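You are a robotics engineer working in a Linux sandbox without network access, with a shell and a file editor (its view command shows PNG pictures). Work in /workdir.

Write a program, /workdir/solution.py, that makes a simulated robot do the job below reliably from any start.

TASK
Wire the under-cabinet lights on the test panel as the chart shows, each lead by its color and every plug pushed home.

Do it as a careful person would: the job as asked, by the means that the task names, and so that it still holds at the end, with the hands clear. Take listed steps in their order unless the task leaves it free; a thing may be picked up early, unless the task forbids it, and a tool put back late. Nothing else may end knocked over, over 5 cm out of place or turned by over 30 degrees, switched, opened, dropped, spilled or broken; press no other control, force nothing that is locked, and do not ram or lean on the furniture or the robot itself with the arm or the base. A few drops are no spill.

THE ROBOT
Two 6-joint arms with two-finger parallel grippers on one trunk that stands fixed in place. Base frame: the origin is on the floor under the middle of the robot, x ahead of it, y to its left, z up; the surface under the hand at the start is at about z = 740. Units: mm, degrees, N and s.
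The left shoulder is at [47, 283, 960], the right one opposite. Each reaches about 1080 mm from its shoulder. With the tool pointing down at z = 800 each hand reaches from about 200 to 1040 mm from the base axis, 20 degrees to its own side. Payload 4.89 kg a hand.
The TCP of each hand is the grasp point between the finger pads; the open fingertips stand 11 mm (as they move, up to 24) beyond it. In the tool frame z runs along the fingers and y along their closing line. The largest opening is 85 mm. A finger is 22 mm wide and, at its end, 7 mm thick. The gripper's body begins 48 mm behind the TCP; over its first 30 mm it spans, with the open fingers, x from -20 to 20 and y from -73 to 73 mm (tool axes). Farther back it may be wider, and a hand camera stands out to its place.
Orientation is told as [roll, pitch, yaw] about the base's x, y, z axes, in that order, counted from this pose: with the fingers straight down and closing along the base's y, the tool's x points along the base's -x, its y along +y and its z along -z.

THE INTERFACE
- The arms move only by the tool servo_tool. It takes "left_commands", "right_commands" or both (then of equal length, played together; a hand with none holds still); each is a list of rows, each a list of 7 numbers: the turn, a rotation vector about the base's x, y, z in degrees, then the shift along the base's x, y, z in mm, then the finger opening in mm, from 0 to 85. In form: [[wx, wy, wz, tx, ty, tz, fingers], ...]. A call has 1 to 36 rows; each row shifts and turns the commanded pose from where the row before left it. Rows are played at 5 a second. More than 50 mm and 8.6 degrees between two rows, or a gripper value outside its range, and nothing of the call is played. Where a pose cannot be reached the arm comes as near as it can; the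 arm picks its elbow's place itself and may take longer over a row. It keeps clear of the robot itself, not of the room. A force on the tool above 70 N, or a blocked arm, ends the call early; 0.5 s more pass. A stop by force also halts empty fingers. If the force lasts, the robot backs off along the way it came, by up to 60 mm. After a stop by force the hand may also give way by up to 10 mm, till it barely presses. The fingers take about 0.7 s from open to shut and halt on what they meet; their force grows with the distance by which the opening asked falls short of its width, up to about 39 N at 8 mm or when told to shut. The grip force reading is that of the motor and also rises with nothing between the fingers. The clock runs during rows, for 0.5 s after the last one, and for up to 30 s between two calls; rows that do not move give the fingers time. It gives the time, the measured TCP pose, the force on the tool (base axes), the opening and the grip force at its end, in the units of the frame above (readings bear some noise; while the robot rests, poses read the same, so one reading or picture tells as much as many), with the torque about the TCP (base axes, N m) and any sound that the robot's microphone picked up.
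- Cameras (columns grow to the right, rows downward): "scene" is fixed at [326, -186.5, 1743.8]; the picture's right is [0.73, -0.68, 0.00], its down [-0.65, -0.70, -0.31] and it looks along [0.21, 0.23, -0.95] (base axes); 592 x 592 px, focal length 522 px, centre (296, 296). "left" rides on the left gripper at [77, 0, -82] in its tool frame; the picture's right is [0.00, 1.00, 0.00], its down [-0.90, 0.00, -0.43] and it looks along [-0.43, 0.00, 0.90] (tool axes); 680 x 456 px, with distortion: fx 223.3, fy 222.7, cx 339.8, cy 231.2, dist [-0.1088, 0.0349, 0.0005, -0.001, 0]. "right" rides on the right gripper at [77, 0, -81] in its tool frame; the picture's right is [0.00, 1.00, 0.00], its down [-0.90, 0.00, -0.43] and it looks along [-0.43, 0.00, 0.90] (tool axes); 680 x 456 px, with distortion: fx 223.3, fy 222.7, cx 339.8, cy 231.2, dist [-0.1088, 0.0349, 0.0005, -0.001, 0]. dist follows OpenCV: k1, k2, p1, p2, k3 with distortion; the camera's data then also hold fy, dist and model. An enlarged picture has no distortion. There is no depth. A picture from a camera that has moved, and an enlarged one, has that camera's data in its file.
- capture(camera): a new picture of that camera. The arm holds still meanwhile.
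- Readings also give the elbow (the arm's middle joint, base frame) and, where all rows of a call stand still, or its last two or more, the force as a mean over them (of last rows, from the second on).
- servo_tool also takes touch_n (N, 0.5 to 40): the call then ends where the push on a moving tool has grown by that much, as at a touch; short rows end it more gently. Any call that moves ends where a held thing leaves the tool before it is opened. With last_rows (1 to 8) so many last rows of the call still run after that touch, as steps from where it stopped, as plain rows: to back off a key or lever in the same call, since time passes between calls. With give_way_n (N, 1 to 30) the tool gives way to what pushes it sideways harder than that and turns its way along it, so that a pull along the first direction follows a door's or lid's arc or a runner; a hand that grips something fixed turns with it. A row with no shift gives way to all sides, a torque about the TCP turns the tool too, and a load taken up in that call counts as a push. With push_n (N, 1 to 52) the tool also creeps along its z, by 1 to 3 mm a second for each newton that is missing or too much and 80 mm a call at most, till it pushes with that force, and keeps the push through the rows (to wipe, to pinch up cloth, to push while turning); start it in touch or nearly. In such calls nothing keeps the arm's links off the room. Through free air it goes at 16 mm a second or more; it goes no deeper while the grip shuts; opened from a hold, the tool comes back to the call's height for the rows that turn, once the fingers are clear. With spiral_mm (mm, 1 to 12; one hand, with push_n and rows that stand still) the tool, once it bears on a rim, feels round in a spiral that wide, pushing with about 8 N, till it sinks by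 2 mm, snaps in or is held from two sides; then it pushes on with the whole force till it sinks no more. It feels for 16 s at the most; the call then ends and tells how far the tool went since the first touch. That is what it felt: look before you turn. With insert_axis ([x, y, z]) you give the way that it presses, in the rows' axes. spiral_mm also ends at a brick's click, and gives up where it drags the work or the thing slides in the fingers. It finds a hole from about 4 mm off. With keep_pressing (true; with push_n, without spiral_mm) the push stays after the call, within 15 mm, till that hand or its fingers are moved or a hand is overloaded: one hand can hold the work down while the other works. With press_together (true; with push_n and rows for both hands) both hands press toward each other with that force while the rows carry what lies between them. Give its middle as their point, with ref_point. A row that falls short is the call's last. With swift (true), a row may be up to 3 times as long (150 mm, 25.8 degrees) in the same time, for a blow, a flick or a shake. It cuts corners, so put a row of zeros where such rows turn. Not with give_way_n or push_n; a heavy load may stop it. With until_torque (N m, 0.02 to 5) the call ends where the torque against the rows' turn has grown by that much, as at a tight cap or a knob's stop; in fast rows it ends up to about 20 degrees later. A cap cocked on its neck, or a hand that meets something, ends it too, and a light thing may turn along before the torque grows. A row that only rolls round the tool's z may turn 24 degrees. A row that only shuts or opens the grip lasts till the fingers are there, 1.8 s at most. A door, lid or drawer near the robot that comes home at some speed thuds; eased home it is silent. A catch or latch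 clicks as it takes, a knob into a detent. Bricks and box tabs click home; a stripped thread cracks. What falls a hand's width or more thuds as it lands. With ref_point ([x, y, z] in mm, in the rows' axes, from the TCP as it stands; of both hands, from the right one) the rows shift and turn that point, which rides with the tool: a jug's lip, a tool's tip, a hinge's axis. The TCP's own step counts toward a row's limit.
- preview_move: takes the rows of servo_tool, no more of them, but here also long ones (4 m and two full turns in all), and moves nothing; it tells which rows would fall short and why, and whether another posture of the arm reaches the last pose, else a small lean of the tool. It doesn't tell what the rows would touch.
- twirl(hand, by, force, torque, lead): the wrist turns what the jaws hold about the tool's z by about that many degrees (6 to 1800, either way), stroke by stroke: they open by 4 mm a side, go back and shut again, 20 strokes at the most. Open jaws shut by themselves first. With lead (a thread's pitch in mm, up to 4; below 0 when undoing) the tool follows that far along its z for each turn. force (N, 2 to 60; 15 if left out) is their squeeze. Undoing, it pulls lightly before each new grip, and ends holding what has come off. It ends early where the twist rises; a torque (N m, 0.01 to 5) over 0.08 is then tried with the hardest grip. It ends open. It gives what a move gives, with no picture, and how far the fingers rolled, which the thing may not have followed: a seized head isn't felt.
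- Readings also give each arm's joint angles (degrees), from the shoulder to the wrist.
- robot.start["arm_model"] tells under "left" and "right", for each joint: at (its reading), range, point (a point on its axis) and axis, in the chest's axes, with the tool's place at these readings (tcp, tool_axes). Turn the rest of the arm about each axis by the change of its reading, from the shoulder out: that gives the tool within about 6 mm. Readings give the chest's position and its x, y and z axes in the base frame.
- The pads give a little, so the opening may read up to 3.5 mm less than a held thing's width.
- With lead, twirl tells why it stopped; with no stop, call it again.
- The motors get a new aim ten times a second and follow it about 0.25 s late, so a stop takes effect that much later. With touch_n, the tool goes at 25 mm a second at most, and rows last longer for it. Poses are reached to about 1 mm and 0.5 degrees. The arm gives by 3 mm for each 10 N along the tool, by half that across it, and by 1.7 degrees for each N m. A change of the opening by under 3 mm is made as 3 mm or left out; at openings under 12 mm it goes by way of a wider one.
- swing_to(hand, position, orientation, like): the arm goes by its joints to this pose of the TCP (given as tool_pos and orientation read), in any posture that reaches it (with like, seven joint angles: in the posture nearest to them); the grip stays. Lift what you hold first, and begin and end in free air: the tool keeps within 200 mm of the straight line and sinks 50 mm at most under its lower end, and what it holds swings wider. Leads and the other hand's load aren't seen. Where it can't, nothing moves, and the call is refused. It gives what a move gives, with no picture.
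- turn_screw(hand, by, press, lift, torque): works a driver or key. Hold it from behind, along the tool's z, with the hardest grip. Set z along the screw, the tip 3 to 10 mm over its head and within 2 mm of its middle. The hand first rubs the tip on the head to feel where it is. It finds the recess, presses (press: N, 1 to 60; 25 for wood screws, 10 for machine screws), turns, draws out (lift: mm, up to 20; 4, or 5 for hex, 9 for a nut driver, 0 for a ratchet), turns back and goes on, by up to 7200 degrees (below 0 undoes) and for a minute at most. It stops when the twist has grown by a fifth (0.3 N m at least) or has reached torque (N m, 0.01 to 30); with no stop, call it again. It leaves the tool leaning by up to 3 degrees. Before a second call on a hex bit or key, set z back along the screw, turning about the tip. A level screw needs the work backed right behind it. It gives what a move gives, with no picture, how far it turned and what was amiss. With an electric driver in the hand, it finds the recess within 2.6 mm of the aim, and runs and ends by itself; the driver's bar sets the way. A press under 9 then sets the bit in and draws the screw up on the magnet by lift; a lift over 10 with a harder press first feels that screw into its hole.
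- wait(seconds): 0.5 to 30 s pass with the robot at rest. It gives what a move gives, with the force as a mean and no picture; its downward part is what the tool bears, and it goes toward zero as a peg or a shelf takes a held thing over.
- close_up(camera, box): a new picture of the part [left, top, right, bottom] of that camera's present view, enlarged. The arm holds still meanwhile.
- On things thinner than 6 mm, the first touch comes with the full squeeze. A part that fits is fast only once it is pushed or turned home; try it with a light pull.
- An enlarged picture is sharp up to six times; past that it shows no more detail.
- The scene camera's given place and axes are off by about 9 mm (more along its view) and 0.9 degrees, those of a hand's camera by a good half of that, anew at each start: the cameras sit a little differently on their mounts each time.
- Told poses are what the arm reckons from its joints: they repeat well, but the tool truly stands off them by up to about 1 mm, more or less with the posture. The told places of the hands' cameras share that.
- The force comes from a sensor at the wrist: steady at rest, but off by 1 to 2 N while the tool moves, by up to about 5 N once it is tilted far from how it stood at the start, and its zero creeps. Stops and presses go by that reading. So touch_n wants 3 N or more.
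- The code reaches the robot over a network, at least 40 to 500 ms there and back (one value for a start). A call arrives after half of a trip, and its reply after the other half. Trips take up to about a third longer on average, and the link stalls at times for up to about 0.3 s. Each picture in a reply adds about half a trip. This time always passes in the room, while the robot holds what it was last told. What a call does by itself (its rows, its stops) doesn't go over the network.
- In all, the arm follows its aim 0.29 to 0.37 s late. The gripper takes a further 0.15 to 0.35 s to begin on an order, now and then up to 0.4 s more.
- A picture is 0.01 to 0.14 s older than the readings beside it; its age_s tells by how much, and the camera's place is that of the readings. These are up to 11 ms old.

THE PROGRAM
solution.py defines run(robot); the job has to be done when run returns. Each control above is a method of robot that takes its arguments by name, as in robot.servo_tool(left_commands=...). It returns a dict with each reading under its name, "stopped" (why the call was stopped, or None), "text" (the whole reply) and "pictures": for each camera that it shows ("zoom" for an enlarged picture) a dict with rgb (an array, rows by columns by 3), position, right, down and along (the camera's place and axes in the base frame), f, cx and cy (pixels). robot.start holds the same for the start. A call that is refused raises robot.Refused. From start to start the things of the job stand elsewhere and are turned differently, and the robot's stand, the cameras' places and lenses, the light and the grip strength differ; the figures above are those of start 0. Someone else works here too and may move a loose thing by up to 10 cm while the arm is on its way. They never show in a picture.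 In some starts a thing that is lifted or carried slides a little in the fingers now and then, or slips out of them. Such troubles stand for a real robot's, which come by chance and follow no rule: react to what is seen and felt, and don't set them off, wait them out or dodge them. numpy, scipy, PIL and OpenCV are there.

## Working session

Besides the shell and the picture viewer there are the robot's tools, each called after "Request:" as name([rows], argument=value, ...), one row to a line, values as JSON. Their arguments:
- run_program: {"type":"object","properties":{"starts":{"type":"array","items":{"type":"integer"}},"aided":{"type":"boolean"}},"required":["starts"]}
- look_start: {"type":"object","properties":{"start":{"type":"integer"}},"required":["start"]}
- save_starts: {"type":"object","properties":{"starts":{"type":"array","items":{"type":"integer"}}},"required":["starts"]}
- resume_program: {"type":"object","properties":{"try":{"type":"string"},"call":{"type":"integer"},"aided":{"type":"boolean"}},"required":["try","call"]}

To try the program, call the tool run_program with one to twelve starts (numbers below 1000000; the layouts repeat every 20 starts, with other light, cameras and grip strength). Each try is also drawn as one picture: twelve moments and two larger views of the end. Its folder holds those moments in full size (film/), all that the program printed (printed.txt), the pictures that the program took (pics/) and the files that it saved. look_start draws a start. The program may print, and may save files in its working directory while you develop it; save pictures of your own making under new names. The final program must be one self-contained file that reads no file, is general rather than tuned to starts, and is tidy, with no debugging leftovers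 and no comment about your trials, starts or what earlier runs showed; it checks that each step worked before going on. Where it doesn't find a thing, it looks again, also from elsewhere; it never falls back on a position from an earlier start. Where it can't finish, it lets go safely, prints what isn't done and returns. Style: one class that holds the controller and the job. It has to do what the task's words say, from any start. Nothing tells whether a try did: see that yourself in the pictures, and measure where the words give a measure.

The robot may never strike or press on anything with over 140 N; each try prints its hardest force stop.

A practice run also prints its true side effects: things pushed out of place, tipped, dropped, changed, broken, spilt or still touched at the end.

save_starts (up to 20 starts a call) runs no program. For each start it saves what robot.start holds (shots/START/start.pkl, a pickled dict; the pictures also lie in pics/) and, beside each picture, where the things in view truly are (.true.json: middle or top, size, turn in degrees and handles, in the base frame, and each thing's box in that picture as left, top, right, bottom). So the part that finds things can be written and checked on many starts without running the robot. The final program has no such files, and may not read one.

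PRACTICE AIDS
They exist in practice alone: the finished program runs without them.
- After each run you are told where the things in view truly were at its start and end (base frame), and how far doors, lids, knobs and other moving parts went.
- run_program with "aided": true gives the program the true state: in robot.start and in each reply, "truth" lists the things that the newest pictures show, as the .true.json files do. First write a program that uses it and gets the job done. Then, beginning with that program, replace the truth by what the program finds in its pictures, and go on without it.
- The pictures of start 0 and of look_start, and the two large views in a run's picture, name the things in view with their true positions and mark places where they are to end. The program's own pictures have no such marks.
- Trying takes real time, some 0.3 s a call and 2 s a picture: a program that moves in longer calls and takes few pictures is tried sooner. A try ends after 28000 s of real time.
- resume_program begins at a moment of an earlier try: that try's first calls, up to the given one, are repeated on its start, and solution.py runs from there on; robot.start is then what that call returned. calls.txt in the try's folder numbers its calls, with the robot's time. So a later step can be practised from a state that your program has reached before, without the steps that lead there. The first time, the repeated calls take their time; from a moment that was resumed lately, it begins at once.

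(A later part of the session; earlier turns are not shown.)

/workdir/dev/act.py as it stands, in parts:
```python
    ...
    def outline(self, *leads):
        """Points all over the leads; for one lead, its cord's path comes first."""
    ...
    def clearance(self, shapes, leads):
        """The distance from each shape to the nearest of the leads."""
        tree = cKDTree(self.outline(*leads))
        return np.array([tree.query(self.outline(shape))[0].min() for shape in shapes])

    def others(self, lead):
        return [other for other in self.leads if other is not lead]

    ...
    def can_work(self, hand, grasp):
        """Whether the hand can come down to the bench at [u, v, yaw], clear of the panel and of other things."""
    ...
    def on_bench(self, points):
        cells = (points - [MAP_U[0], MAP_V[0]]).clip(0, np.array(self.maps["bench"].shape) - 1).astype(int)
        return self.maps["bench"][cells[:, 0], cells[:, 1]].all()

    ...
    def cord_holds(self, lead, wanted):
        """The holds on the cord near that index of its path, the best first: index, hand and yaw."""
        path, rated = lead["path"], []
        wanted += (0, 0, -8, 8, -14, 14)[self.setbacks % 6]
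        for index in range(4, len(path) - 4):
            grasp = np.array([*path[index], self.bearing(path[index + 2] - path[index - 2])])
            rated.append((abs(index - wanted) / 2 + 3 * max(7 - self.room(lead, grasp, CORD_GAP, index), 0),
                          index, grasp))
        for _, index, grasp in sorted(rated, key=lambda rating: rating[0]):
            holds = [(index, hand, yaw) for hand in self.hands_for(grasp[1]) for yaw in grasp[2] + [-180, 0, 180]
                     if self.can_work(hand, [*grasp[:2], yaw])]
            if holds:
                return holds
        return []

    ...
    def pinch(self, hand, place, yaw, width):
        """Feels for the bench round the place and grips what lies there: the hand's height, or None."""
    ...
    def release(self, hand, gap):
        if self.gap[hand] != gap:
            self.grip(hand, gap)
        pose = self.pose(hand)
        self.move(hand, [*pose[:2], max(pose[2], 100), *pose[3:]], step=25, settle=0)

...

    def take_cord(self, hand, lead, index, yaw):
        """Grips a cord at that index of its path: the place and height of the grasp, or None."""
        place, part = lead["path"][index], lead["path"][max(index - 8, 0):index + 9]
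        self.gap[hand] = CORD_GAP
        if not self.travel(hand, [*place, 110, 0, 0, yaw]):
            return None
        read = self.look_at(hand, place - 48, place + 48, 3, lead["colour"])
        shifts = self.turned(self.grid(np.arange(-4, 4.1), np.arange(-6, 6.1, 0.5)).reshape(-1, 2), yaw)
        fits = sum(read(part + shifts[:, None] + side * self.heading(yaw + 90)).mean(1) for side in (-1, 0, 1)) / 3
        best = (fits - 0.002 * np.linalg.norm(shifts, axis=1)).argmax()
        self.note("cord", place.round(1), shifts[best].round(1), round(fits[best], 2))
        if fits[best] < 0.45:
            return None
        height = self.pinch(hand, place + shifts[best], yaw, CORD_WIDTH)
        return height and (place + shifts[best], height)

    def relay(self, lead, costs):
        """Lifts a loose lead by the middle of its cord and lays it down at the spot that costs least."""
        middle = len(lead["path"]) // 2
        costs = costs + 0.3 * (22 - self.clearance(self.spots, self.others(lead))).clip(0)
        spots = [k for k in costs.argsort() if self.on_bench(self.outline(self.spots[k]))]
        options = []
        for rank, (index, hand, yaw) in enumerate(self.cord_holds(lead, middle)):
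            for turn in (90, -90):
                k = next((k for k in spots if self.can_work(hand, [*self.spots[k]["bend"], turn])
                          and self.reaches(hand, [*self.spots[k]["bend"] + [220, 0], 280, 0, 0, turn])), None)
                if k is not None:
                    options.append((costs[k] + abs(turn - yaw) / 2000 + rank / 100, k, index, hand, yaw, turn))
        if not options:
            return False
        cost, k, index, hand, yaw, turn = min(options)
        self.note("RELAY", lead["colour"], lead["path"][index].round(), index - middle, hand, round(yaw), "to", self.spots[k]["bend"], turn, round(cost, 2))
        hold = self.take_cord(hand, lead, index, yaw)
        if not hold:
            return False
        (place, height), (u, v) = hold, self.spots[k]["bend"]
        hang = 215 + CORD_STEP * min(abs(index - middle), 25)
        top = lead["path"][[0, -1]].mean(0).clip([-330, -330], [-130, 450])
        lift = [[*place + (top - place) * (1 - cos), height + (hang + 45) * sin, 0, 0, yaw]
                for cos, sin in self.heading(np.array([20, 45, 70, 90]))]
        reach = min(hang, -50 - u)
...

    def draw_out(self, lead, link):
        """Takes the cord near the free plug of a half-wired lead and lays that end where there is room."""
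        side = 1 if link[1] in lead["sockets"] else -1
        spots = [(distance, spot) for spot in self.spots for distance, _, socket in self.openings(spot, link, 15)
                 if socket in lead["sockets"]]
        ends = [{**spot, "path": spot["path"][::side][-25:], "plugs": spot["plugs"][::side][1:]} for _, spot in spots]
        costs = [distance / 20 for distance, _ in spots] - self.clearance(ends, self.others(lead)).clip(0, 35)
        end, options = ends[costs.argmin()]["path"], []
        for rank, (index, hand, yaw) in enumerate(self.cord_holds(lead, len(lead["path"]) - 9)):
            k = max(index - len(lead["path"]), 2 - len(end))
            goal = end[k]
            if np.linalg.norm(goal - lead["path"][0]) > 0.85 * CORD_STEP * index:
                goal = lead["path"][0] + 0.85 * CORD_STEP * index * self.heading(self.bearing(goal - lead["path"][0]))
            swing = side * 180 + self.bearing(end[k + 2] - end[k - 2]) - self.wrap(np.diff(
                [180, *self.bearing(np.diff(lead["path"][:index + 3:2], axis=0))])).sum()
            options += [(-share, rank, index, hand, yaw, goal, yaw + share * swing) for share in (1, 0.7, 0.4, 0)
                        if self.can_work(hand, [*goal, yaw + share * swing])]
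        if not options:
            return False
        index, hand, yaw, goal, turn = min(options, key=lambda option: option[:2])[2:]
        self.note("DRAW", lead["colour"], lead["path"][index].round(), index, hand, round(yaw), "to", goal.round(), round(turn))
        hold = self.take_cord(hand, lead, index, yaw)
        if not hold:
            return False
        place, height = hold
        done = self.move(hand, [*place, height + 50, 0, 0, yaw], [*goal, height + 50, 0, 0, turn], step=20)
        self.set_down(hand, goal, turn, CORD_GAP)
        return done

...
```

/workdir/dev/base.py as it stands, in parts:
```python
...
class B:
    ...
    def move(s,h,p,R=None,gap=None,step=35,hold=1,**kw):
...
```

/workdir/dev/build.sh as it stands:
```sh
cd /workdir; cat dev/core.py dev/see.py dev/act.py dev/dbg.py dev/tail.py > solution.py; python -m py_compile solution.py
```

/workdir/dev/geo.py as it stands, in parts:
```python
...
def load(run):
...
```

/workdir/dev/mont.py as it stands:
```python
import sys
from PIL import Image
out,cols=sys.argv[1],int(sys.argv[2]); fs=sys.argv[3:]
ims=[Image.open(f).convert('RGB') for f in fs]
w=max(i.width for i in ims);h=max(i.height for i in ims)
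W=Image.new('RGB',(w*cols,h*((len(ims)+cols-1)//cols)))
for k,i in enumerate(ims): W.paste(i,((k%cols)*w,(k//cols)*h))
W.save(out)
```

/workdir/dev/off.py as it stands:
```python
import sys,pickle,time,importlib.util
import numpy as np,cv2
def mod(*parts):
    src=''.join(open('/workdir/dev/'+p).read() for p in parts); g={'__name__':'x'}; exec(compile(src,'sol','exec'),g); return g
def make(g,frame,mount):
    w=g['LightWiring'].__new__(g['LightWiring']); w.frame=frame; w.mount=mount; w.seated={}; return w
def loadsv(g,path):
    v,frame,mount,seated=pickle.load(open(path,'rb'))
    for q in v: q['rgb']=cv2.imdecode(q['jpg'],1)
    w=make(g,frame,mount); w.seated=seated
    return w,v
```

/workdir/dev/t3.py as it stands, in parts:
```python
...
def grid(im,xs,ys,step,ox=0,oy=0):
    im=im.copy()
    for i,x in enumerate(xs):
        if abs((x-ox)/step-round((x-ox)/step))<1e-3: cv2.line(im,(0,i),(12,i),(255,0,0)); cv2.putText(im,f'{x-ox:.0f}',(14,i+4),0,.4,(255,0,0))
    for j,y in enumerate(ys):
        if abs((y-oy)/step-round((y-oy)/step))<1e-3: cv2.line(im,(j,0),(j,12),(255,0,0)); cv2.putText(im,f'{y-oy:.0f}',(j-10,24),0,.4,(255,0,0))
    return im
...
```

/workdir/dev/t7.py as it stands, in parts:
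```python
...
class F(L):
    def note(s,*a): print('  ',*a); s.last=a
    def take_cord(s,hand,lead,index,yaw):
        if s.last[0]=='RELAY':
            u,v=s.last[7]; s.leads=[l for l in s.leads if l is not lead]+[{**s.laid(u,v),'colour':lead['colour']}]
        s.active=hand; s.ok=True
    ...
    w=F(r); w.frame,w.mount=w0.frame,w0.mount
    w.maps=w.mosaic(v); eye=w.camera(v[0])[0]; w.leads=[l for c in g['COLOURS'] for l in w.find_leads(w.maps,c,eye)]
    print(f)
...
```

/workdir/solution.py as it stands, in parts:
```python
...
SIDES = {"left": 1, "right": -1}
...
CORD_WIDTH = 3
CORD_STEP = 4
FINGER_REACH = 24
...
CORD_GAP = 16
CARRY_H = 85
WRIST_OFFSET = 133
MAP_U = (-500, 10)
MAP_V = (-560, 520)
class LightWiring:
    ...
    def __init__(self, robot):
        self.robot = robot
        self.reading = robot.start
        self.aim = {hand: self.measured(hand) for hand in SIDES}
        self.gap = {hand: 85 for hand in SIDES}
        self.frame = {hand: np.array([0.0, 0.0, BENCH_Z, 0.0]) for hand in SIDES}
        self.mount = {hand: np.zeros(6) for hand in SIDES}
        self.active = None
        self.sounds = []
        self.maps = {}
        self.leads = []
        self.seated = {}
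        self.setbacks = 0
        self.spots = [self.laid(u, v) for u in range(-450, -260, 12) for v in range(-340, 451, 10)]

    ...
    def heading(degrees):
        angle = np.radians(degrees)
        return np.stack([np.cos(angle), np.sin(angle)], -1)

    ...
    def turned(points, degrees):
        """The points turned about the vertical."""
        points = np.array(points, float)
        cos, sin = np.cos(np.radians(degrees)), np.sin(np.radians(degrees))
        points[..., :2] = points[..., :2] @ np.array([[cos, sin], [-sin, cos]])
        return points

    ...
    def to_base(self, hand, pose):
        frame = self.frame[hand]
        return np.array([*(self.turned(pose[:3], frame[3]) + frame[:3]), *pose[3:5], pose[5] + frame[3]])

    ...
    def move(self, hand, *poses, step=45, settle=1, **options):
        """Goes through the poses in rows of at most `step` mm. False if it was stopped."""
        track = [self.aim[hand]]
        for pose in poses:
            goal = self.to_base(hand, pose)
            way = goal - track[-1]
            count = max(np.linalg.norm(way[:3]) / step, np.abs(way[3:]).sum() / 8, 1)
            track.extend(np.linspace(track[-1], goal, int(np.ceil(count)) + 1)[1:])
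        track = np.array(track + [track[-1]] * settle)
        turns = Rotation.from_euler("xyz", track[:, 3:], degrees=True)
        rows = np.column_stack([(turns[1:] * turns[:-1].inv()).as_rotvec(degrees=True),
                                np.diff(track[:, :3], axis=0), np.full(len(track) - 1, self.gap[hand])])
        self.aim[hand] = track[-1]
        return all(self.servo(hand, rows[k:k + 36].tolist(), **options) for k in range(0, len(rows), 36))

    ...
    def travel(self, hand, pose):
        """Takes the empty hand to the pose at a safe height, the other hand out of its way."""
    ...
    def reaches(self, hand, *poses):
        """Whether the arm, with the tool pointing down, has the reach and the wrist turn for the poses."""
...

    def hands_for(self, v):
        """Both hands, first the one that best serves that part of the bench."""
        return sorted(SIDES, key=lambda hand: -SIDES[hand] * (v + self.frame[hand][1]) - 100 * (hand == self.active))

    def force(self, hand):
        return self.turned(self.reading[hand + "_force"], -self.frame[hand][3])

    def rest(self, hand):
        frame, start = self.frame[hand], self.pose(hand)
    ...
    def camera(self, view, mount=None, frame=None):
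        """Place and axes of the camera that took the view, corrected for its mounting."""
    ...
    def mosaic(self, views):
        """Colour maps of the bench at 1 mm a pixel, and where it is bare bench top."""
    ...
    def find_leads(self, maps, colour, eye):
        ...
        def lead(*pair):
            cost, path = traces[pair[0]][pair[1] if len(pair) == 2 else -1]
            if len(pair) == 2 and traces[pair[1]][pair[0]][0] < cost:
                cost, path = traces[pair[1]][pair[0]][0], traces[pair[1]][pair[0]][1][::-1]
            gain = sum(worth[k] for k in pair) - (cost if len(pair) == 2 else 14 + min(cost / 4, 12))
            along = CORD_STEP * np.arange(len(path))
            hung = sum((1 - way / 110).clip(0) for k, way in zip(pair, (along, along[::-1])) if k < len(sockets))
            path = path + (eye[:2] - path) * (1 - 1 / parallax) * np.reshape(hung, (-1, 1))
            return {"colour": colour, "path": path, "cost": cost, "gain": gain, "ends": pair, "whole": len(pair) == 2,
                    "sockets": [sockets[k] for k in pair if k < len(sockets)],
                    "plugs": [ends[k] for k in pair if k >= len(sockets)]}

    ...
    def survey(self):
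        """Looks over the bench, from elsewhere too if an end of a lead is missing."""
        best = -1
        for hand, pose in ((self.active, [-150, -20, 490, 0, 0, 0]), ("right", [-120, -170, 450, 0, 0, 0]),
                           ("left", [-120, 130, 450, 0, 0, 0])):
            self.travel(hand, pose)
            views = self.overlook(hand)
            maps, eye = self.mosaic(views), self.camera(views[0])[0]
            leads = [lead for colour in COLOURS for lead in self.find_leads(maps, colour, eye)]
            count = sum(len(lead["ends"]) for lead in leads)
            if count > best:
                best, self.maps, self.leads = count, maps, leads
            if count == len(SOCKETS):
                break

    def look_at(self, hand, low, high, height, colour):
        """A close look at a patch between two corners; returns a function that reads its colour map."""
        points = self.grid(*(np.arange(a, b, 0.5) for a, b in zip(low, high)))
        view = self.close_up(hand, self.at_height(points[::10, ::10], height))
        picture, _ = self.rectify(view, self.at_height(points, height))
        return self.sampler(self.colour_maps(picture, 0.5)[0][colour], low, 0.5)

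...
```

View /workdir/pics/m.png

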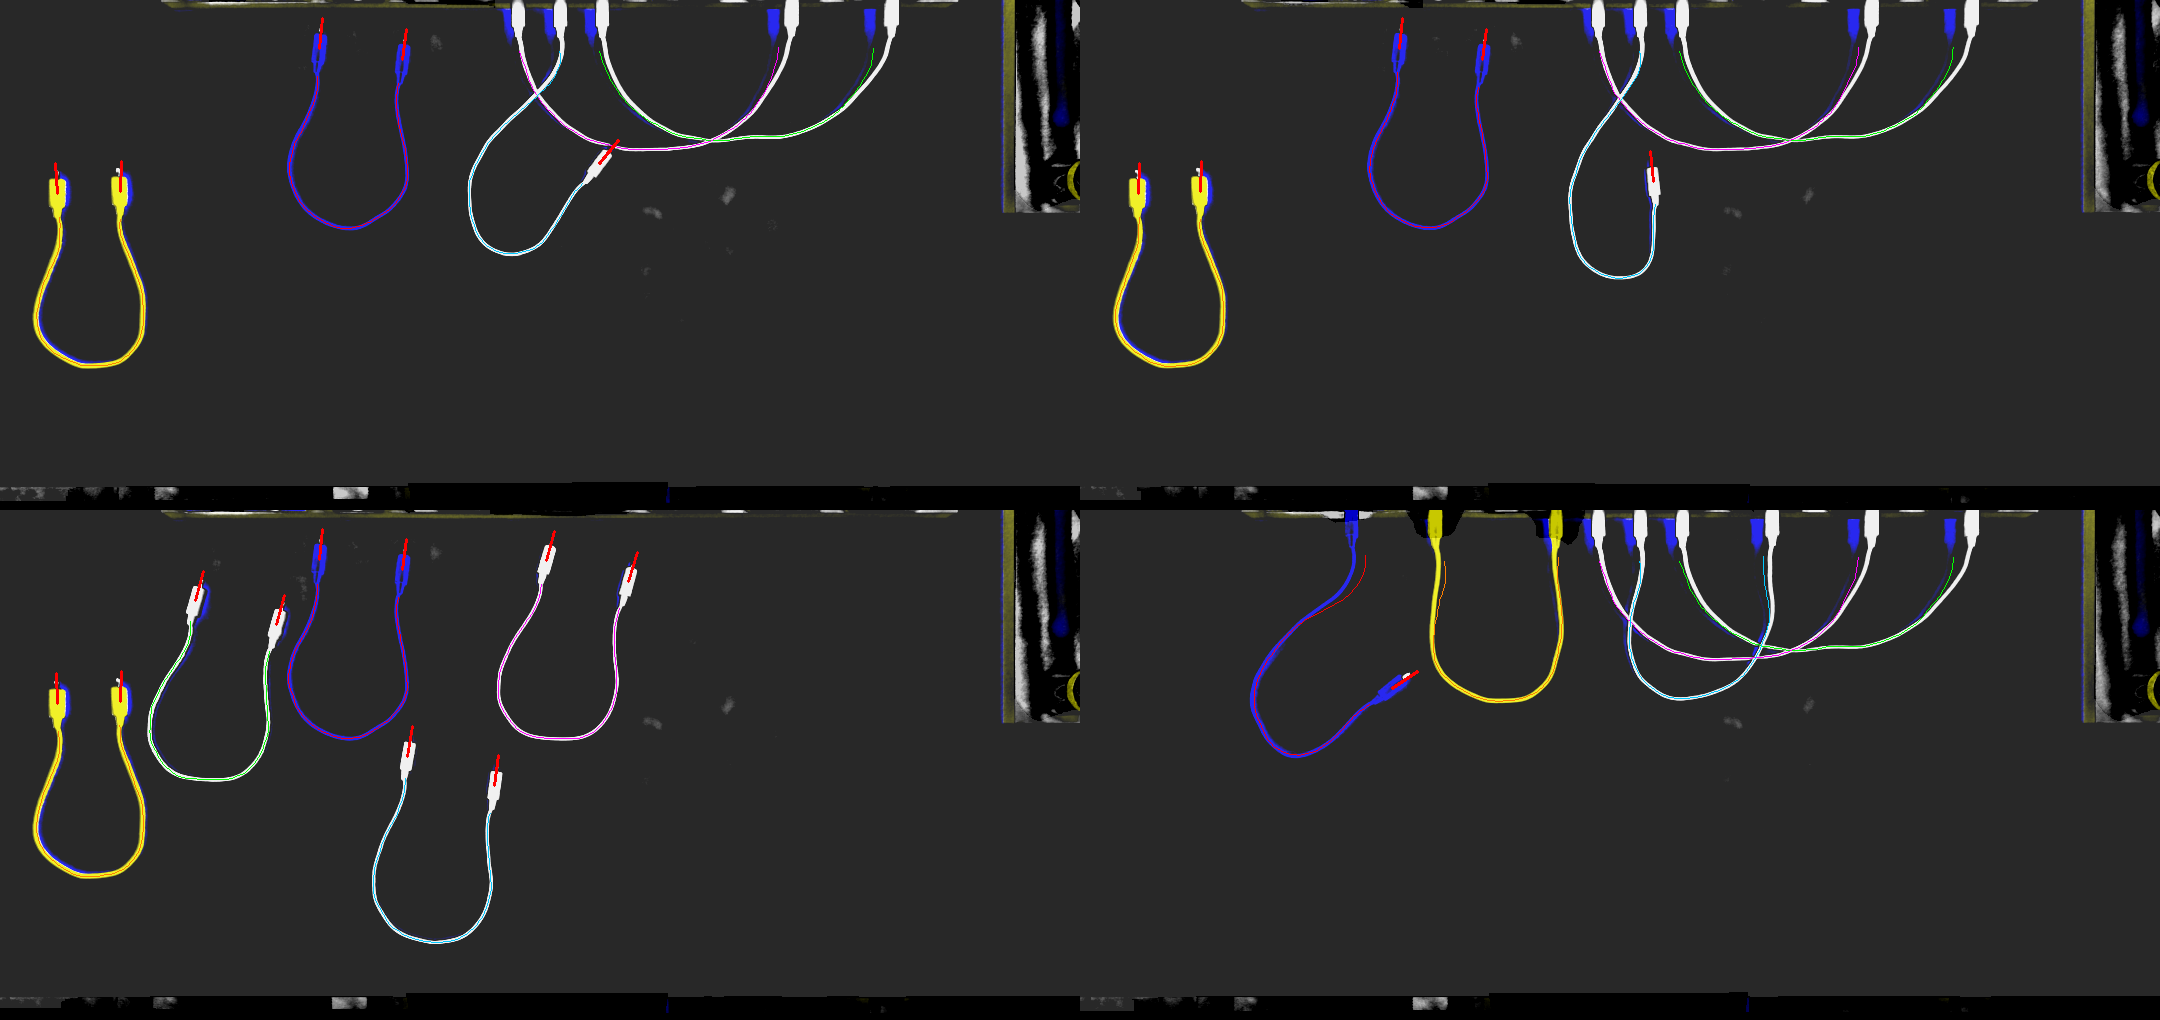

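```bash
cd /workdir; python - <<'EOF'
import pickle,numpy as np
s=pickle.load(open('shots/3/start.pkl','rb'))
m=s['arm_model']['right']
for k,v in m.items():
    if k not in('range','point','axis','at'): print(k,v)
p=np.array(m['point']); print(s['chest position'],s['right_tool_pos'],s['right_orientation'])
tool=p[4][2]-m['tcp'][2]; print(tool)
def ext(x,y,z):
    d=np.hypot(x-60,y+420); return np.hypot(np.sqrt(d*d-133**2)-100,z+tool-960)
print(ext(670-92.6,287.1-10,740+284.8),ext(670-68.3,235.2-10,740+341.6),ext(770-150,70,740+490))
EOF
grep -h "out of reach" runs/008*/log.txt | cut -c1-220; grep -h "'touch_n': 3} stopped" runs/008*/log.txt | grep "n11" | awk '{print $2,$6}' | tr '\n' ' '
```

```text
slides [False, False, False, False, False, False, False]
tcp [674.9, -348.0, 116.3]
tool_axes [[-1.0, 0.0, -0.0001], [0.0, 1.0, -0.0003], [0.0001, -0.0003, -1.0]]
[-0.1, 0.0, 959.9] [675.1, -348.0, 1076.3] [0.0, 0.0, 0.0]
242.0
817.6257914978943 817.2275428111675 813.4675505393074
  125 r n36 [-92.6, 287.1, 284.8, 0.2, 0.0, -89.7] [-0.5, -0.1, -0.3] gap 2.3  right hand out of reach, approached as far as the arm can: row 36 (row 36: joint 3 at its end (1 is at the shoulder); short by 12.0 mm and 0.
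  266 r n11 [-68.3, 235.2, 341.6, 0.1, 0.0, -86.5] [-0.3, -0.1, -0.2] gap 2.7  right hand out of reach, approached as far as the arm can: row 6 (row 6: joint 3 at its end (1 is at the shoulder); short by 17.0 mm and 1.0 
r 24.6, r 24.8, r 36.4, r 28.0, r 24.6, r 24.4, r 24.6, r 24.5, l 24.5, r 24.5, l 24.5, r 24.4, r 24.6, r 24.7, l 24.6, l 24.6, r 24.5, l 24.5, l 24.4, r 24.8, l 24.7, l 24.5, l 24.7, r 24.5, l 24.6, l 24.7, l 24.4, l 24.6, l 24.5, l 24.5, 
```

```bash
cd /workdir; python - <<'EOF'
s=open('dev/core.py').read()
s=s.replace('''WRIST_OFFSET = 133
''','''WRIST_OFFSETS = (100, 133, 242)
ARM_REACH = 800
''')
old=s[s.index("        for pose in poses:\n            x, y, _, _, _, yaw"):s.index("    def hands_for")]
new='''        forward, sideways, down = WRIST_OFFSETS
        for pose in poses:
            x, y, z, _, _, yaw = self.to_base(hand, np.array(pose, float))
            ahead, inward = x - base[0], (base[1] - y) * SIDES[hand]
            distance = np.hypot(ahead, inward)
            if distance < 260:
                return False
            stretch = np.hypot(np.sqrt(distance ** 2 - sideways ** 2) - forward, z + down - base[2])
            shoulder = np.degrees(np.arctan2(inward, ahead) - np.arcsin(sideways / distance))
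            if stretch > ARM_REACH or abs(shoulder + SIDES[hand] * yaw) > 168:
                return False
        return True

'''
s=s.replace(old,new)
s=s.replace('''        self.maps = {}
''','''        self.eye = None
        self.maps = {}
''')
s=s.replace('''    def force(self, hand):
        return self.turned(self.reading[hand + "_force"], -self.frame[hand][3])

''','')
open('dev/core.py','w').write(s)

s=open('dev/see.py').read()
s=s.replace('''"plugs": [ends[k] for k in pair if k >= len(sockets)]}''','''"plugs": [ends[k] + [*(eye - ends[k])[:2] * 3 / eye[2], 0] for k in pair if k >= len(sockets)]}''')
s=s.replace("best, self.maps, self.leads = count, maps, leads","best, self.eye, self.maps, self.leads = count, eye, maps, leads")
open('dev/see.py','w').write(s)

s=open('dev/act.py').read()
old=s[s.index("    def take_cord("):s.index("    def draw_out(")]
new='''    def take_cord(self, hand, lead, index, yaw):
        """Grips a cord at that index of its path: the place and height of the grasp, or None.

        After a setback it allows for a cord that stands off the bench, and so isn't where it seemed.
        """
        span = 4 if self.setbacks else 8
        place, part = lead["path"][index], lead["path"][max(index - span, 0):index + span + 1]
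        self.gap[hand] = CORD_GAP
        if not self.travel(hand, [*place, 110, 0, 0, yaw]):
            return None
        read = self.look_at(hand, place - 55, place + 55, 3, lead["colour"])
        along, across = self.heading(np.array([yaw, yaw + 90]))
        trials = self.grid(np.arange(0, 41 if self.setbacks else 1, 2), np.arange(-6, 6.1, 0.5)).reshape(-1, 2)
        shifts = trials @ [(self.eye[:2] - place) / self.eye[2], across]
        seen = part + (shifts + 0.42 * trials[:, :1] * along)[:, None]
        fits = np.mean([read(seen + side * across) for side in (-1, 0, 1)], axis=(0, 2))
        best = (fits - np.abs(trials) @ [0.004, 0.01]).argmax()
        self.note("cord", place.round(1), trials[best].round(1), round(fits[best], 2))
        if fits[best] < 0.5:
            return None
        height = self.pinch(hand, place + shifts[best], yaw, CORD_WIDTH)
        return height and (place + shifts[best], height)

    def relay(self, lead, costs):
        """Lifts a loose lead by the middle of its cord and lays it down at the spot that costs least."""
        middle = len(lead["path"]) // 2
        costs = costs + 0.3 * (22 - self.clearance(self.spots, self.others(lead))).clip(0)
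        order = [k for k in costs.argsort() if self.on_bench(self.outline(self.spots[k]))]
        ends = lead["path"][[0, -1]].mean(0).clip([-330, -330], [-130, 450])
        options = []
        for rank, (index, hand, yaw) in enumerate(self.cord_holds(lead, middle)):
            hang = HANG + CORD_STEP * min(abs(index - middle), 30)
            high = FINGER_REACH + hang + 45
            tops = [top for top in (ends, lead["path"][index]) if self.reaches(hand, [*top, high, 0, 0, yaw])]
            for top, turn in itertools.product(tops[:1], (90, -90)):
                for k in order:
                    u, v = self.spots[k]["bend"]
                    if (u + hang < -45 and self.can_work(hand, [u, v, turn])
                            and self.reaches(hand, [u + hang, v, high, 0, 0, turn])):
                        options.append((costs[k] + abs(turn - yaw) / 2000 + rank / 100,
                                        index, hand, yaw, top, u, v, turn, hang))
                        break
        if not options:
            return False
        cost, index, hand, yaw, top, u, v, turn, hang = min(options, key=lambda option: option[0])
        self.note("RELAY", lead["colour"], lead["path"][index].round(), index - middle, hand, round(yaw), "to", [int(u), int(v)], turn, round(cost, 2))
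        hold = self.take_cord(hand, lead, index, yaw)
        if not hold:
            return False
        place, height = hold
        lift = [[*place + (top - place) * (1 - cos), height + (hang + 45) * sin, 0, 0, yaw]
                for cos, sin in self.heading(np.array([20, 45, 70, 90]))]
        lay = [[u + hang * (1 - sin), v, height + 1 + hang * cos, 0, 0, turn]
               for cos, sin in self.heading(np.arange(0, 91, 15))]
        done = (self.move(hand, *lift, [u + hang, v, height + hang + 45, 0, 0, turn], step=25, settle=3)
                and self.move(hand, *lay, step=18))
        self.release(hand, CORD_GAP)
        return done

'''
s=s.replace(old,new)
s=s.replace("wanted += (0, 0, -8, 8, -14, 14)[self.setbacks % 6]","wanted += (0, 0, -12, 12, -24, 24, -36, 36)[self.setbacks % 8]")
open('dev/act.py','w').write(s)
s=open('dev/core.py').read()
s=s.replace("CARRY_H = 85\n","CARRY_H = 85\nHANG = 215\n")
s=s.replace("range(-450, -260, 12)","range(-450, -265, 12)")
open('dev/core.py','w').write(s)
s=open('dev/t7.py').read()
s=s.replace("w.maps=w.mosaic(v);","w.eye=w.camera(v[0])[0]; w.maps=w.mosaic(v);")
open('dev/t7.py','w').write(s)
EOF
python dev/t7.py runs/006_start3/sv01.pkl runs/006_start5/sv01.pkl 2>&1 | grep RELAY | cut -c1-170; sh dev/build.sh
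```

```text
   RELAY white [-249.  -88.] 0 right -56 to [-330, -10] -90 0.08
   RELAY yellow [-273. -241.] 0 right -75 to [-438, 140] -90 0.98
   RELAY white [-227.  192.] 0 left -95 to [-354, -10] -90 0.0
   RELAY black [-226.  115.] 0 left -94 to [-270, 320] -90 0.89
   RELAY yellow [-438.  138.] 0 left -88 to [-270, 160] -90 0.0
   RELAY black [-270.  318.] 0 left -88 to [-270, 240] -90 0.0
   RELAY white [-294. -286.] -8 right -97 to [-414, 70] -90 0.96
   RELAY yellow [-267. -285.] 0 left -67 to [-354, 430] -90 1.12
   RELAY white [-414.   68.] 0 left -88 to [-270, 10] -90 0.0
   RELAY white [-259.  326.] 0 left -97 to [-354, 0] -90 0.0
   RELAY black [-218.  180.] 0 left -100 to [-402, 290] -90 0.95
   RELAY yellow [-354.  428.] 0 left -88 to [-270, 160] -90 0.0
```

Request:
run_program(starts=[20,21,22,24,26,27])

```text
start 20: the program ran to its end; ended at 891 s after 492 calls; force stops 0; side effects: none; picture: runs/009_start20/film.png
truly, at the start (base frame, mm): white link lead middle [435.0, 157.0, 744.0]; white barrel plug middle [518.0, 242.0, 746.0], turned -67.0 degrees; white barrel plug middle [547.0, 163.0, 746.0], turned -64.0 degrees; black link lead middle [506.0, 165.0, 744.0]; black barrel plug middle [618.0, 202.0, 746.0], turned -92.0 degrees; black barrel plug middle [611.0, 119.0, 746.0], turned -94.0 degrees; white link lead middle [499.0, 57.0, 744.0]; white barrel plug middle [612.0, 79.0, 746.0], turned -101.0 degrees; white barrel plug middle [598.0, -6.0, 746.0], turned -101.0 degrees; yellow link lead middle [506.0, -125.0, 744.0]; yellow barrel plug middle [624.0, -106.0, 746.0], turned -101.0 degrees; yellow barrel plug middle [599.0, -187.0, 746.0], turned -99.0 degrees; white link lead middle [496.0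, -243.0, 743.0]; white barrel plug middle [606.0, -238.0, 746.0], turned -110.0 degrees; white barrel plug middle [588.0, -317.0, 746.0], turned -108.0 degrees; swivel spout middle [636.0, -490.0, 794.0], turned -90.0 degrees
truly, at the end (base frame, mm): white link lead middle [550.0, -57.0, 758.0]; white barrel plug middle [656.0, -125.0, 770.0], turned 90.0 degrees; white barrel plug middle [656.0, 0.0, 770.0], turned 90.0 degrees; black link lead middle [550.0, 199.0, 757.0]; black barrel plug middle [656.0, 120.0, 770.0], turned 90.0 degrees; black barrel plug middle [656.0, 275.0, 770.0], turned 90.0 degrees; white link lead middle [565.0, -90.0, 753.0]; white barrel plug middle [656.0, 40.0, 770.0], turned -90.0 degrees; white barrel plug middle [656.0, -220.0, 770.0], turned -90.0 degrees; yellow link lead middle [549.0, 140.0, 753.0]; yellow barrel plug middle [656.0, 195.0, 770.0], turned -90.0 degrees; yellow barrel plug middle [656.0, 80.0, 770.0], turned -90.0 degrees; white link lead middle [569.0, -178.0, 752.0]; white barrel plug middle [656.0, -40.0, 770.0], turned -90.0 degrees; white barrel plug middle [656.0, -315.0, 770.0], turned -90.0 degrees; hot handle middle [494.0, -490.0, 787.0], turned -90.0 degrees

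start 21: the program ran to its end; ended at 740 s after 438 calls; force stops 0; side effects: none; picture: runs/009_start21/film.png
truly, at the start (base frame, mm): white link lead middle [511.0, 360.0, 742.0]; white barrel plug middle [627.0, 368.0, 746.0], turned -107.0 degrees; white barrel plug middle [602.0, 288.0, 746.0], turned -107.0 degrees; black link lead middle [502.0, 230.0, 742.0]; black barrel plug middle [617.0, 229.0, 746.0], turned -112.0 degrees; black barrel plug middle [586.0, 151.0, 746.0], turned -112.0 degrees; white link lead middle [539.0, 94.0, 742.0]; white barrel plug middle [653.0, 73.0, 746.0], turned -122.0 degrees; white barrel plug middle [609.0, 2.0, 746.0], turned -122.0 degrees; yellow link lead middle [560.0, -173.0, 743.0]; yellow barrel plug middle [627.0, -78.0, 746.0], turned -57.0 degrees; yellow barrel plug middle [673.0, -149.0, 746.0], turned -57.0 degrees; white link lead middle [530.0, -255.0, 743.0]; white barrel plug middle [639.0, -213.0, 746.0], turned -93.0 degrees; white barrel plug middle [638.0, -298.0, 746.0], turned -91.0 degrees; hot handle middle [544.0, -440.0, 787.0], turned -90.0 degrees
truly, at the end (base frame, mm): white link lead middle [599.0, -10.0, 754.0]; white barrel plug middle [706.0, 50.0, 770.0], turned -90.0 degrees; white barrel plug middle [706.0, -75.0, 770.0], turned -90.0 degrees; black link lead middle [600.0, 249.0, 754.0]; black barrel plug middle [706.0, 325.0, 770.0], turned -90.0 degrees; black barrel plug middle [706.0, 170.0, 770.0], turned -90.0 degrees; white link lead middle [615.0, -41.0, 753.0]; white barrel plug middle [706.0, 90.0, 770.0], turned -90.0 degrees; white barrel plug middle [706.0, -170.0, 770.0], turned -90.0 degrees; yellow link lead middle [599.0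, 190.0, 753.0]; yellow barrel plug middle [706.0, 245.0, 770.0], turned -90.0 degrees; yellow barrel plug middle [706.0, 130.0, 770.0], turned -90.0 degrees; white link lead middle [619.0, -128.0, 752.0]; white barrel plug middle [706.0, 10.0, 770.0], turned -90.0 degrees; white barrel plug middle [706.0, -265.0, 770.0], turned -90.0 degrees; hot handle middle [544.0, -440.0, 787.0], turned -90.0 degrees

start 22: the program ran to its end; ended at 1163 s after 684 calls; force stops 0; side effects: none; picture: runs/009_start22/film.png
truly, at the start (base frame, mm): white link lead middle [485.0, 308.0, 742.0]; white barrel plug middle [594.0, 348.0, 746.0], turned -91.0 degrees; white barrel plug middle [593.0, 265.0, 746.0], turned -91.0 degrees; black link lead middle [429.0, 103.0, 742.0]; black barrel plug middle [502.0, 193.0, 746.0], turned -60.0 degrees; black barrel plug middle [544.0, 120.0, 746.0], turned -60.0 degrees; white link lead middle [510.0, 103.0, 743.0]; white barrel plug middle [616.0, 149.0, 746.0], turned -88.0 degrees; white barrel plug middle [620.0, 65.0, 746.0], turned -88.0 degrees; yellow link lead middle [469.0, -38.0, 742.0]; yellow barrel plug middle [569.0, 21.0, 746.0], turned -81.0 degrees; yellow barrel plug middle [583.0, -62.0, 746.0], turned -80.0 degrees; white link lead middle [422.0, -162.0, 742.0]; white barrel plug middle [536.0, -144.0, 746.0], turned -102.0 degrees; white barrel plug middle [518.0, -226.0, 746.0], turned -102.0 degrees; hot handle middle [494.0, -390.0, 787.0], turned -90.0 degrees
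truly, at the end (base frame, mm): white link lead middle [549.0, 43.0, 754.0]; white barrel plug middle [656.0, 100.0, 770.0], turned -90.0 degrees; white barrel plug middle [656.0, -25.0, 771.0], turned -91.0 degrees; black link lead middle [550.0, 299.0, 754.0]; black barrel plug middle [656.0, 375.0, 770.0], turned -90.0 degrees; black barrel plug middle [656.0, 220.0, 770.0], turned -90.0 degrees; white link lead middle [566.0, 6.0, 756.0]; white barrel plug middle [656.0, -120.0, 770.0], turned 90.0 degrees; white barrel plug middle [656.0, 140.0, 770.0], turned 90.0 degrees; yellow link lead middle [549.0, 242.0, 753.0]; yellow barrel plug middle [656.0, 295.0, 770.0], turned -90.0 degrees; yellow barrel plug middle [656.0, 180.0, 770.0], turned -90.0 degrees; white link lead middle [570.0, -78.0, 752.0]; white barrel plug middle [656.0, 60.0, 770.0], turned -90.0 degrees; white barrel plug middle [656.0, -215.0, 770.0], turned -90.0 degrees; hot handle middle [494.0, -390.0, 787.0], turned -90.0 degrees

start 24: the program ran to its end; ended at 864 s after 505 calls; force stops 0; side effects: none; picture: runs/009_start24/film.png
truly, at the start (base frame, mm): white link lead middle [513.0, 162.0, 742.0]; white barrel plug middle [590.0, 232.0, 746.0], turned -73.0 degrees; white barrel plug middle [640.0, 164.0, 746.0], turned -72.0 degrees; black link lead middle [497.0, 147.0, 743.0]; black barrel plug middle [619.0, 195.0, 746.0], turned -87.0 degrees; black barrel plug middle [591.0, 103.0, 746.0], turned -86.0 degrees; white link lead middle [513.0, -42.0, 742.0]; white barrel plug middle [611.0, 18.0, 746.0], turned -79.0 degrees; white barrel plug middle [627.0, -63.0, 746.0], turned -83.0 degrees; yellow link lead middle [462.0, -148.0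, 743.0]; yellow barrel plug middle [573.0, -128.0, 746.0], turned -98.0 degrees; yellow barrel plug middle [564.0, -207.0, 746.0], turned -102.0 degrees; white link lead middle [444.0, -321.0, 742.0]; white barrel plug middle [535.0, -249.0, 746.0], turned -73.0 degrees; white barrel plug middle [560.0, -329.0, 746.0], turned -73.0 degrees; swivel spout middle [636.0, -490.0, 794.0], turned -90.0 degrees
truly, at the end (base frame, mm): white link lead middle [550.0, -56.0, 754.0]; white barrel plug middle [656.0, 0.0, 770.0], turned -90.0 degrees; white barrel plug middle [656.0, -125.0, 771.0], turned -92.0 degrees; black link lead middle [550.0, 199.0, 754.0]; black barrel plug middle [656.0, 275.0, 770.0], turned -90.0 degrees; black barrel plug middle [656.0, 120.0, 770.0], turned -90.0 degrees; white link lead middle [565.0, -90.0, 753.0]; white barrel plug middle [656.0, 40.0, 770.0], turned -90.0 degrees; white barrel plug middle [656.0, -220.0, 770.0], turned -90.0 degrees; yellow link lead middle [548.0, 140.0, 753.0]; yellow barrel plug middle [656.0, 195.0, 770.0], turned -90.0 degrees; yellow barrel plug middle [656.0, 80.0, 770.0], turned -90.0 degrees; white link lead middle [569.0, -178.0, 752.0]; white barrel plug middle [656.0, -40.0, 770.0], turned -90.0 degrees; white barrel plug middle [656.0, -315.0, 770.0], turned -90.0 degrees; hot handle middle [494.0, -490.0, 787.0], turned -90.0 degrees

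start 26: the program ran to its end; ended at 831 s after 469 calls; force stops 0; side effects: none; picture: runs/009_start26/film.png
truly, at the start (base frame, mm): white link lead middle [502.0, 374.0, 742.0]; white barrel plug middle [618.0, 380.0, 746.0], turned -108.0 degrees; white barrel plug middle [591.0, 300.0, 746.0], turned -108.0 degrees; black link lead middle [569.0, 190.0, 742.0]; black barrel plug middle [680.0, 222.0, 746.0], turned -95.0 degrees; black barrel plug middle [673.0, 139.0, 746.0], turned -95.0 degrees; white link lead middle [553.0, 42.0, 743.0]; white barrel plug middle [662.0, 101.0, 746.0], turned -77.0 degrees; white barrel plug middle [660.0, 14.0, 746.0], turned -84.0 degrees; yellow link lead middle [599.0, -69.0, 742.0]; yellow barrel plug middle [715.0, -76.0, 746.0], turned -114.0 degrees; yellow barrel plug middle [680.0, -151.0, 746.0], turned -115.0 degrees; white link lead middle [531.0, -291.0, 742.0]; white barrel plug middle [634.0, -238.0, 746.0], turned -84.0 degrees; white barrel plug middle [643.0, -321.0, 746.0], turned -84.0 degrees; hot handle middle [594.0, -440.0, 787.0], turned -90.0 degrees
truly, at the end (base frame, mm): white link lead middle [649.0, -11.0, 754.0]; white barrel plug middle [756.0, 50.0, 770.0], turned -90.0 degrees; white barrel plug middle [756.0, -75.0, 770.0], turned -90.0 degrees; black link lead middle [650.0, 249.0, 754.0]; black barrel plug middle [756.0, 325.0, 770.0], turned -90.0 degrees; black barrel plug middle [756.0, 170.0, 770.0], turned -90.0 degrees; white link lead middle [669.0, -127.0, 752.0]; white barrel plug middle [756.0, 10.0, 770.0], turned -90.0 degrees; white barrel plug middle [756.0, -265.0, 770.0], turned -90.0 degrees; yellow link lead middle [648.0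, 186.0, 753.0]; yellow barrel plug middle [756.0, 245.0, 770.0], turned -90.0 degrees; yellow barrel plug middle [756.0, 130.0, 770.0], turned -90.0 degrees; white link lead middle [665.0, -40.0, 753.0]; white barrel plug middle [756.0, 90.0, 770.0], turned -90.0 degrees; white barrel plug middle [756.0, -170.0, 770.0], turned -90.0 degrees; hot handle middle [594.0, -440.0, 787.0], turned -90.0 degrees

start 27: the program ran to its end; ended at 874 s after 478 calls; force stops 0; side effects: none; picture: runs/009_start27/film.png
truly, at the start (base frame, mm): white link lead middle [497.0, 265.0, 742.0]; white barrel plug middle [608.0, 298.0, 746.0], turned -95.0 degrees; white barrel plug middle [602.0, 215.0, 746.0], turned -95.0 degrees; black link lead middle [507.0, 255.0, 743.0]; black barrel plug middle [624.0, 262.0, 746.0], turned -107.0 degrees; black barrel plug middle [597.0, 182.0, 746.0], turned -106.0 degrees; white link lead middle [471.0, 73.0, 742.0]; white barrel plug middle [578.0, 117.0, 746.0], turned -89.0 degrees; white barrel plug middle [580.0, 34.0, 746.0], turned -89.0 degrees; yellow link lead middle [511.0, -106.0, 742.0]; yellow barrel plug middle [622.0, -73.0, 746.0], turned -94.0 degrees; yellow barrel plug middle [614.0, -156.0, 746.0], turned -97.0 degrees; white link lead middle [479.0, -207.0, 744.0]; white barrel plug middle [595.0, -205.0, 746.0], turned -104.0 degrees; white barrel plug middle [567.0, -279.0, 746.0], turned -111.0 degrees; hot handle middle [494.0, -440.0, 787.0], turned -90.0 degrees
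truly, at the end (base frame, mm): white link lead middle [549.0, -4.0, 753.0]; white barrel plug middle [656.0, 50.0, 770.0], turned -90.0 degrees; white barrel plug middle [656.0, -75.0, 770.0], turned -90.0 degrees; black link lead middle [550.0, 249.0, 755.0]; black barrel plug middle [656.0, 325.0, 770.0], turned -90.0 degrees; black barrel plug middle [656.0, 170.0, 770.0], turned -90.0 degrees; white link lead middle [565.0, -40.0, 753.0]; white barrel plug middle [656.0, 90.0, 770.0], turned -90.0 degrees; white barrel plug middle [656.0, -170.0, 770.0], turned -90.0 degrees; yellow link lead middle [549.0, 190.0, 753.0]; yellow barrel plug middle [656.0, 245.0, 770.0], turned -90.0 degrees; yellow barrel plug middle [656.0, 130.0, 770.0], turned -90.0 degrees; white link lead middle [569.0, -128.0, 752.0]; white barrel plug middle [656.0, 10.0, 770.0], turned -90.0 degrees; white barrel plug middle [656.0, -265.0, 770.0], turned -90.0 degrees; hot handle middle [494.0, -440.0, 787.0], turned -90.0 degrees
```

```bash
cd /workdir; ls -la --time-style=full-iso runs/009*/sv01.pkl runs/009*/log.txt | awk '{print $7,$9}'
```

```text
13:38:04.863610667 runs/009_start20/log.txt
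13:14:03.541642944 runs/009_start20/sv01.pkl
13:33:57.882832113 runs/009_start21/log.txt
13:13:08.090779398 runs/009_start21/sv01.pkl
13:46:31.446863897 runs/009_start22/log.txt
13:13:13.286779618 runs/009_start22/sv01.pkl
13:37:27.554840956 runs/009_start24/log.txt
13:13:13.714779636 runs/009_start24/sv01.pkl
13:36:09.854837679 runs/009_start26/log.txt
13:14:01.784665697 runs/009_start26/sv01.pkl
13:36:32.762838645 runs/009_start27/log.txt
13:13:14.871921073 runs/009_start27/sv01.pkl
```

```bash
cd /workdir; for s in 22 24 21 27; do echo == $s; grep -A11 "socket {'SINK'" runs/009_start$s/log.txt | cut -c1-150 | tail -12; grep "inspect SINK" runs/009_start$s/log.txt; done; grep -h -o "heard: [a-z, ]*" runs/009*/log.txt | sort | uniq -c
```

```text
== 22
712 socket {'SINK': array([   0.        , -165.32461643,   29.9997015 ])}
  714 r n3 [-28.4, -164.6, 49.8, -0.1, -0.1, 0.0] [-0.6, -0.3, 0.2] gap 12.3 
  717 r n14 [-14.3, -164.4, 50.1, -0.1, 0.5, 0.1] [-13.0, 0.0, 3.8] gap 12.3 {'touch_n': 20} heard: snap
  719 r n3 [-14.4, -164.4, 50.0, -0.1, 0.2, 0.0] [-4.3, 0.8, -0.4] gap 12.3 
  720 r n3 [-14.5, -164.4, 49.9, 0.0, 0.1, 0.1] [-1.6, 2.9, -0.9] gap 12.3 
  721 r n3 [-14.5, -164.4, 49.9, -0.1, 0.0, 0.0] [-0.5, 0.7, -2.6] gap 12.3 
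  723 r n3 [-14.5, -164.4, 49.9, -0.1, -0.1, 0.0] [-1.2, 0.1, 0.1] gap 12.3 
  725 r n18 [-14.5, -164.3, 49.9, -0.1, -0.1, 0.0] [-0.5, -0.6, 0.6] gap 12.3 {'touch_n': 3} stopped in row 6 (right hand): the force on the tool chan
  726 r n3 [-14.4, -164.4, 50.0, 0.2, 0.2, -0.1] [-4.0, -2.7, 3.7] gap 12.3 
  728 r n3 [-14.5, -164.4, 50.0, 0.2, 0.2, -0.1] [-0.9, 0.1, 0.4] gap 22.0 
  730 r n3 [-14.8, -164.0, 99.8, 0.2, 0.1, -0.1] [-0.2, -0.2, -0.3] gap 22.0 
  733 r n12 [-149.8, -19.7, 489.4, 0.2, 0.1, -0.1] [-0.6, -0.4, -0.2] gap 22.0 
1141 inspect SINK [ -14. -165.   -2.] 0.96
== 24
538 socket {'SINK': array([   0.        , -164.97820425,   29.85403872])}
  539 r n3 [-28.8, -165.6, 49.8, -0.1, -0.1, -0.1] [-0.2, 0.0, -2.0] gap 12.0 
  543 r n14 [-14.7, -164.8, 49.7, -0.1, 0.4, -0.1] [-13.8, 0.3, 2.0] gap 12.0 {'touch_n': 20} heard: snap
  544 r n3 [-14.8, -164.8, 49.6, 0.0, -0.1, -0.1] [-3.1, 1.1, -0.5] gap 12.0 
  546 r n3 [-14.8, -164.8, 49.6, -0.1, -0.1, -0.1] [-0.1, 0.3, -4.2] gap 12.0 
  547 r n3 [-14.8, -164.7, 49.5, -0.1, -0.2, -0.1] [-0.3, 0.2, -1.8] gap 12.0 
  549 r n18 [-14.9, -164.7, 49.5, -0.1, -0.2, -0.1] [0.2, 0.0, -1.3] gap 12.0 {'touch_n': 3} stopped in row 5 (right hand): the force on the tool chan
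  550 r n3 [-14.7, -164.8, 49.7, 0.1, 0.4, -0.2] [-4.2, -1.4, -2.4] gap 12.0 
  552 r n3 [-13.2, -164.4, 51.0, -0.2, 0.0, -0.2] [-0.3, -0.2, -1.5] gap 22.0 
  553 r n2 [-13.5, -164.6, 100.3, -0.2, 0.0, -0.2] [0.0, 0.7, -1.7] gap 22.0 
  556 r n12 [-150.1, -20.4, 490.9, 0.0, 0.1, -0.2] [0.2, 0.1, -1.6] gap 22.0 
  564 r n5 [-120.0, -170.6, 450.7, 0.1, 0.2, -0.2] [0.4, 0.4, -1.5] gap 22.0 
841 inspect SINK [ -14. -165.   -2.] 0.93
== 21
428 socket {'SINK': array([   0.        , -164.81990337,   30.32972622])}
  429 r n3 [-28.4, -165.4, 49.2, 0.2, -0.1, -0.1] [-0.1, 0.6, -0.5] gap 12.0 
  433 r n14 [-13.8, -164.9, 49.4, 0.2, 0.4, -0.0] [-12.3, 1.0, 3.2] gap 12.0 {'touch_n': 20} heard: snap
  434 r n3 [-13.9, -165.0, 49.3, 0.3, 0.1, -0.0] [-1.6, 3.2, -0.9] gap 12.0 
  436 r n3 [-13.9, -164.9, 49.3, 0.2, 0.0, -0.1] [-0.1, 1.3, -2.4] gap 12.0 
  437 r n3 [-14.0, -164.9, 49.3, 0.2, -0.1, -0.1] [-0.5, 0.9, 0.2] gap 12.0 
  438 r n18 [-14.0, -164.9, 49.3, 0.2, -0.2, -0.1] [0.1, 0.2, 0.5] gap 12.0 {'touch_n': 3} stopped in row 5 (right hand): the force on the tool change
  440 r n3 [-13.8, -164.7, 49.4, -0.4, 0.3, 0.2] [-5.8, -4.1, 3.6] gap 12.0 
  442 r n3 [-13.8, -164.8, 49.4, -0.5, 0.3, 0.2] [-0.2, 0.7, 0.4] gap 22.0 
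  443 r n3 [-13.6, -164.3, 99.2, -0.4, 0.3, 0.2] [0.1, 0.5, -0.6] gap 22.0 
  446 r n12 [-149.8, -19.2, 489.2, -0.1, 0.3, 0.1] [0.3, 0.5, 0.1] gap 22.0 
446 SURVEY 11 sb0 w 3>PANTRY c3 [] | w 1>RANGE c3 [] | w 2>SINK c2 [] | y  c2 [[-202, 346, -7], [-178, 423, 1]] | b  c3 [[-181, 174, -11], [-177, 99, 
720 inspect SINK [ -13.5 -164.8   -1. ] 0.96
== 27
470 socket {'SINK': array([   0.        , -164.88772154,   29.88039255])}
  472 r n3 [-28.4, -164.5, 49.5, 0.1, -0.4, 0.1] [-0.3, 0.1, -0.1] gap 12.5 
  475 r n14 [-14.9, -164.2, 49.5, 0.0, 0.3, 0.1] [-16.0, -0.1, 2.5] gap 12.5 {'touch_n': 20} heard: snap
  477 r n3 [-15.0, -164.3, 49.4, 0.2, -0.2, 0.1] [-3.2, 2.3, -2.9] gap 12.5 
  478 r n3 [-15.1, -164.2, 49.3, 0.1, -0.3, 0.1] [-1.6, 1.1, -0.7] gap 12.5 
  480 r n18 [-15.1, -164.2, 49.3, 0.1, -0.4, 0.1] [-0.7, 0.3, -0.2] gap 12.5 {'touch_n': 3} stopped in row 6 (right hand): the force on the tool chang
  482 r n3 [-14.9, -164.1, 49.5, -0.2, 0.2, 0.1] [-3.9, 0.9, -1.2] gap 12.5 
  484 r n3 [-13.5, -164.4, 50.4, -0.2, 0.2, 0.1] [-0.5, 0.9, -0.3] gap 21.4 
  485 r n3 [-13.3, -164.5, 100.2, -0.2, 0.2, 0.1] [-0.4, 0.3, -0.1] gap 21.4 
  488 r n12 [-150.8, -20.6, 490.4, -0.2, 0.2, 0.1] [-0.4, 0.4, -0.5] gap 21.4 
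488 SURVEY 11 sb0 w 3>PANTRY c3 [] | w 1>RANGE c3 [] | w 2>SINK c2 [] | y  c2 [[-144, 267, 5], [-136, 329, -1]] | b  c3 [[-73, 89, -21], [-41, 164, -1
488 RELAY black [-224.  181.] 0 left -113 to [-270, 440] -90 1.02
851 inspect SINK [ -13.8 -165.     0. ] 0.94
     60 heard: snap
```

```bash
cd /workdir; a=$(ls runs/009_start24/pics/*zoom.png | tail -10 | head -4); b=$(ls runs/009_start21/pics/*zoom.png | tail -10| head -4); python dev/mont.py pics/m.png 4 $a $b; ls runs/009_start24/film
```

```text
00_0s.png
01_41s.png
02_65s.png
03_105s.png
04_142s.png
05_201s.png
06_254s.png
07_355s.png
08_448s.png
09_623s.png
10_740s.png
11_864s.png
```

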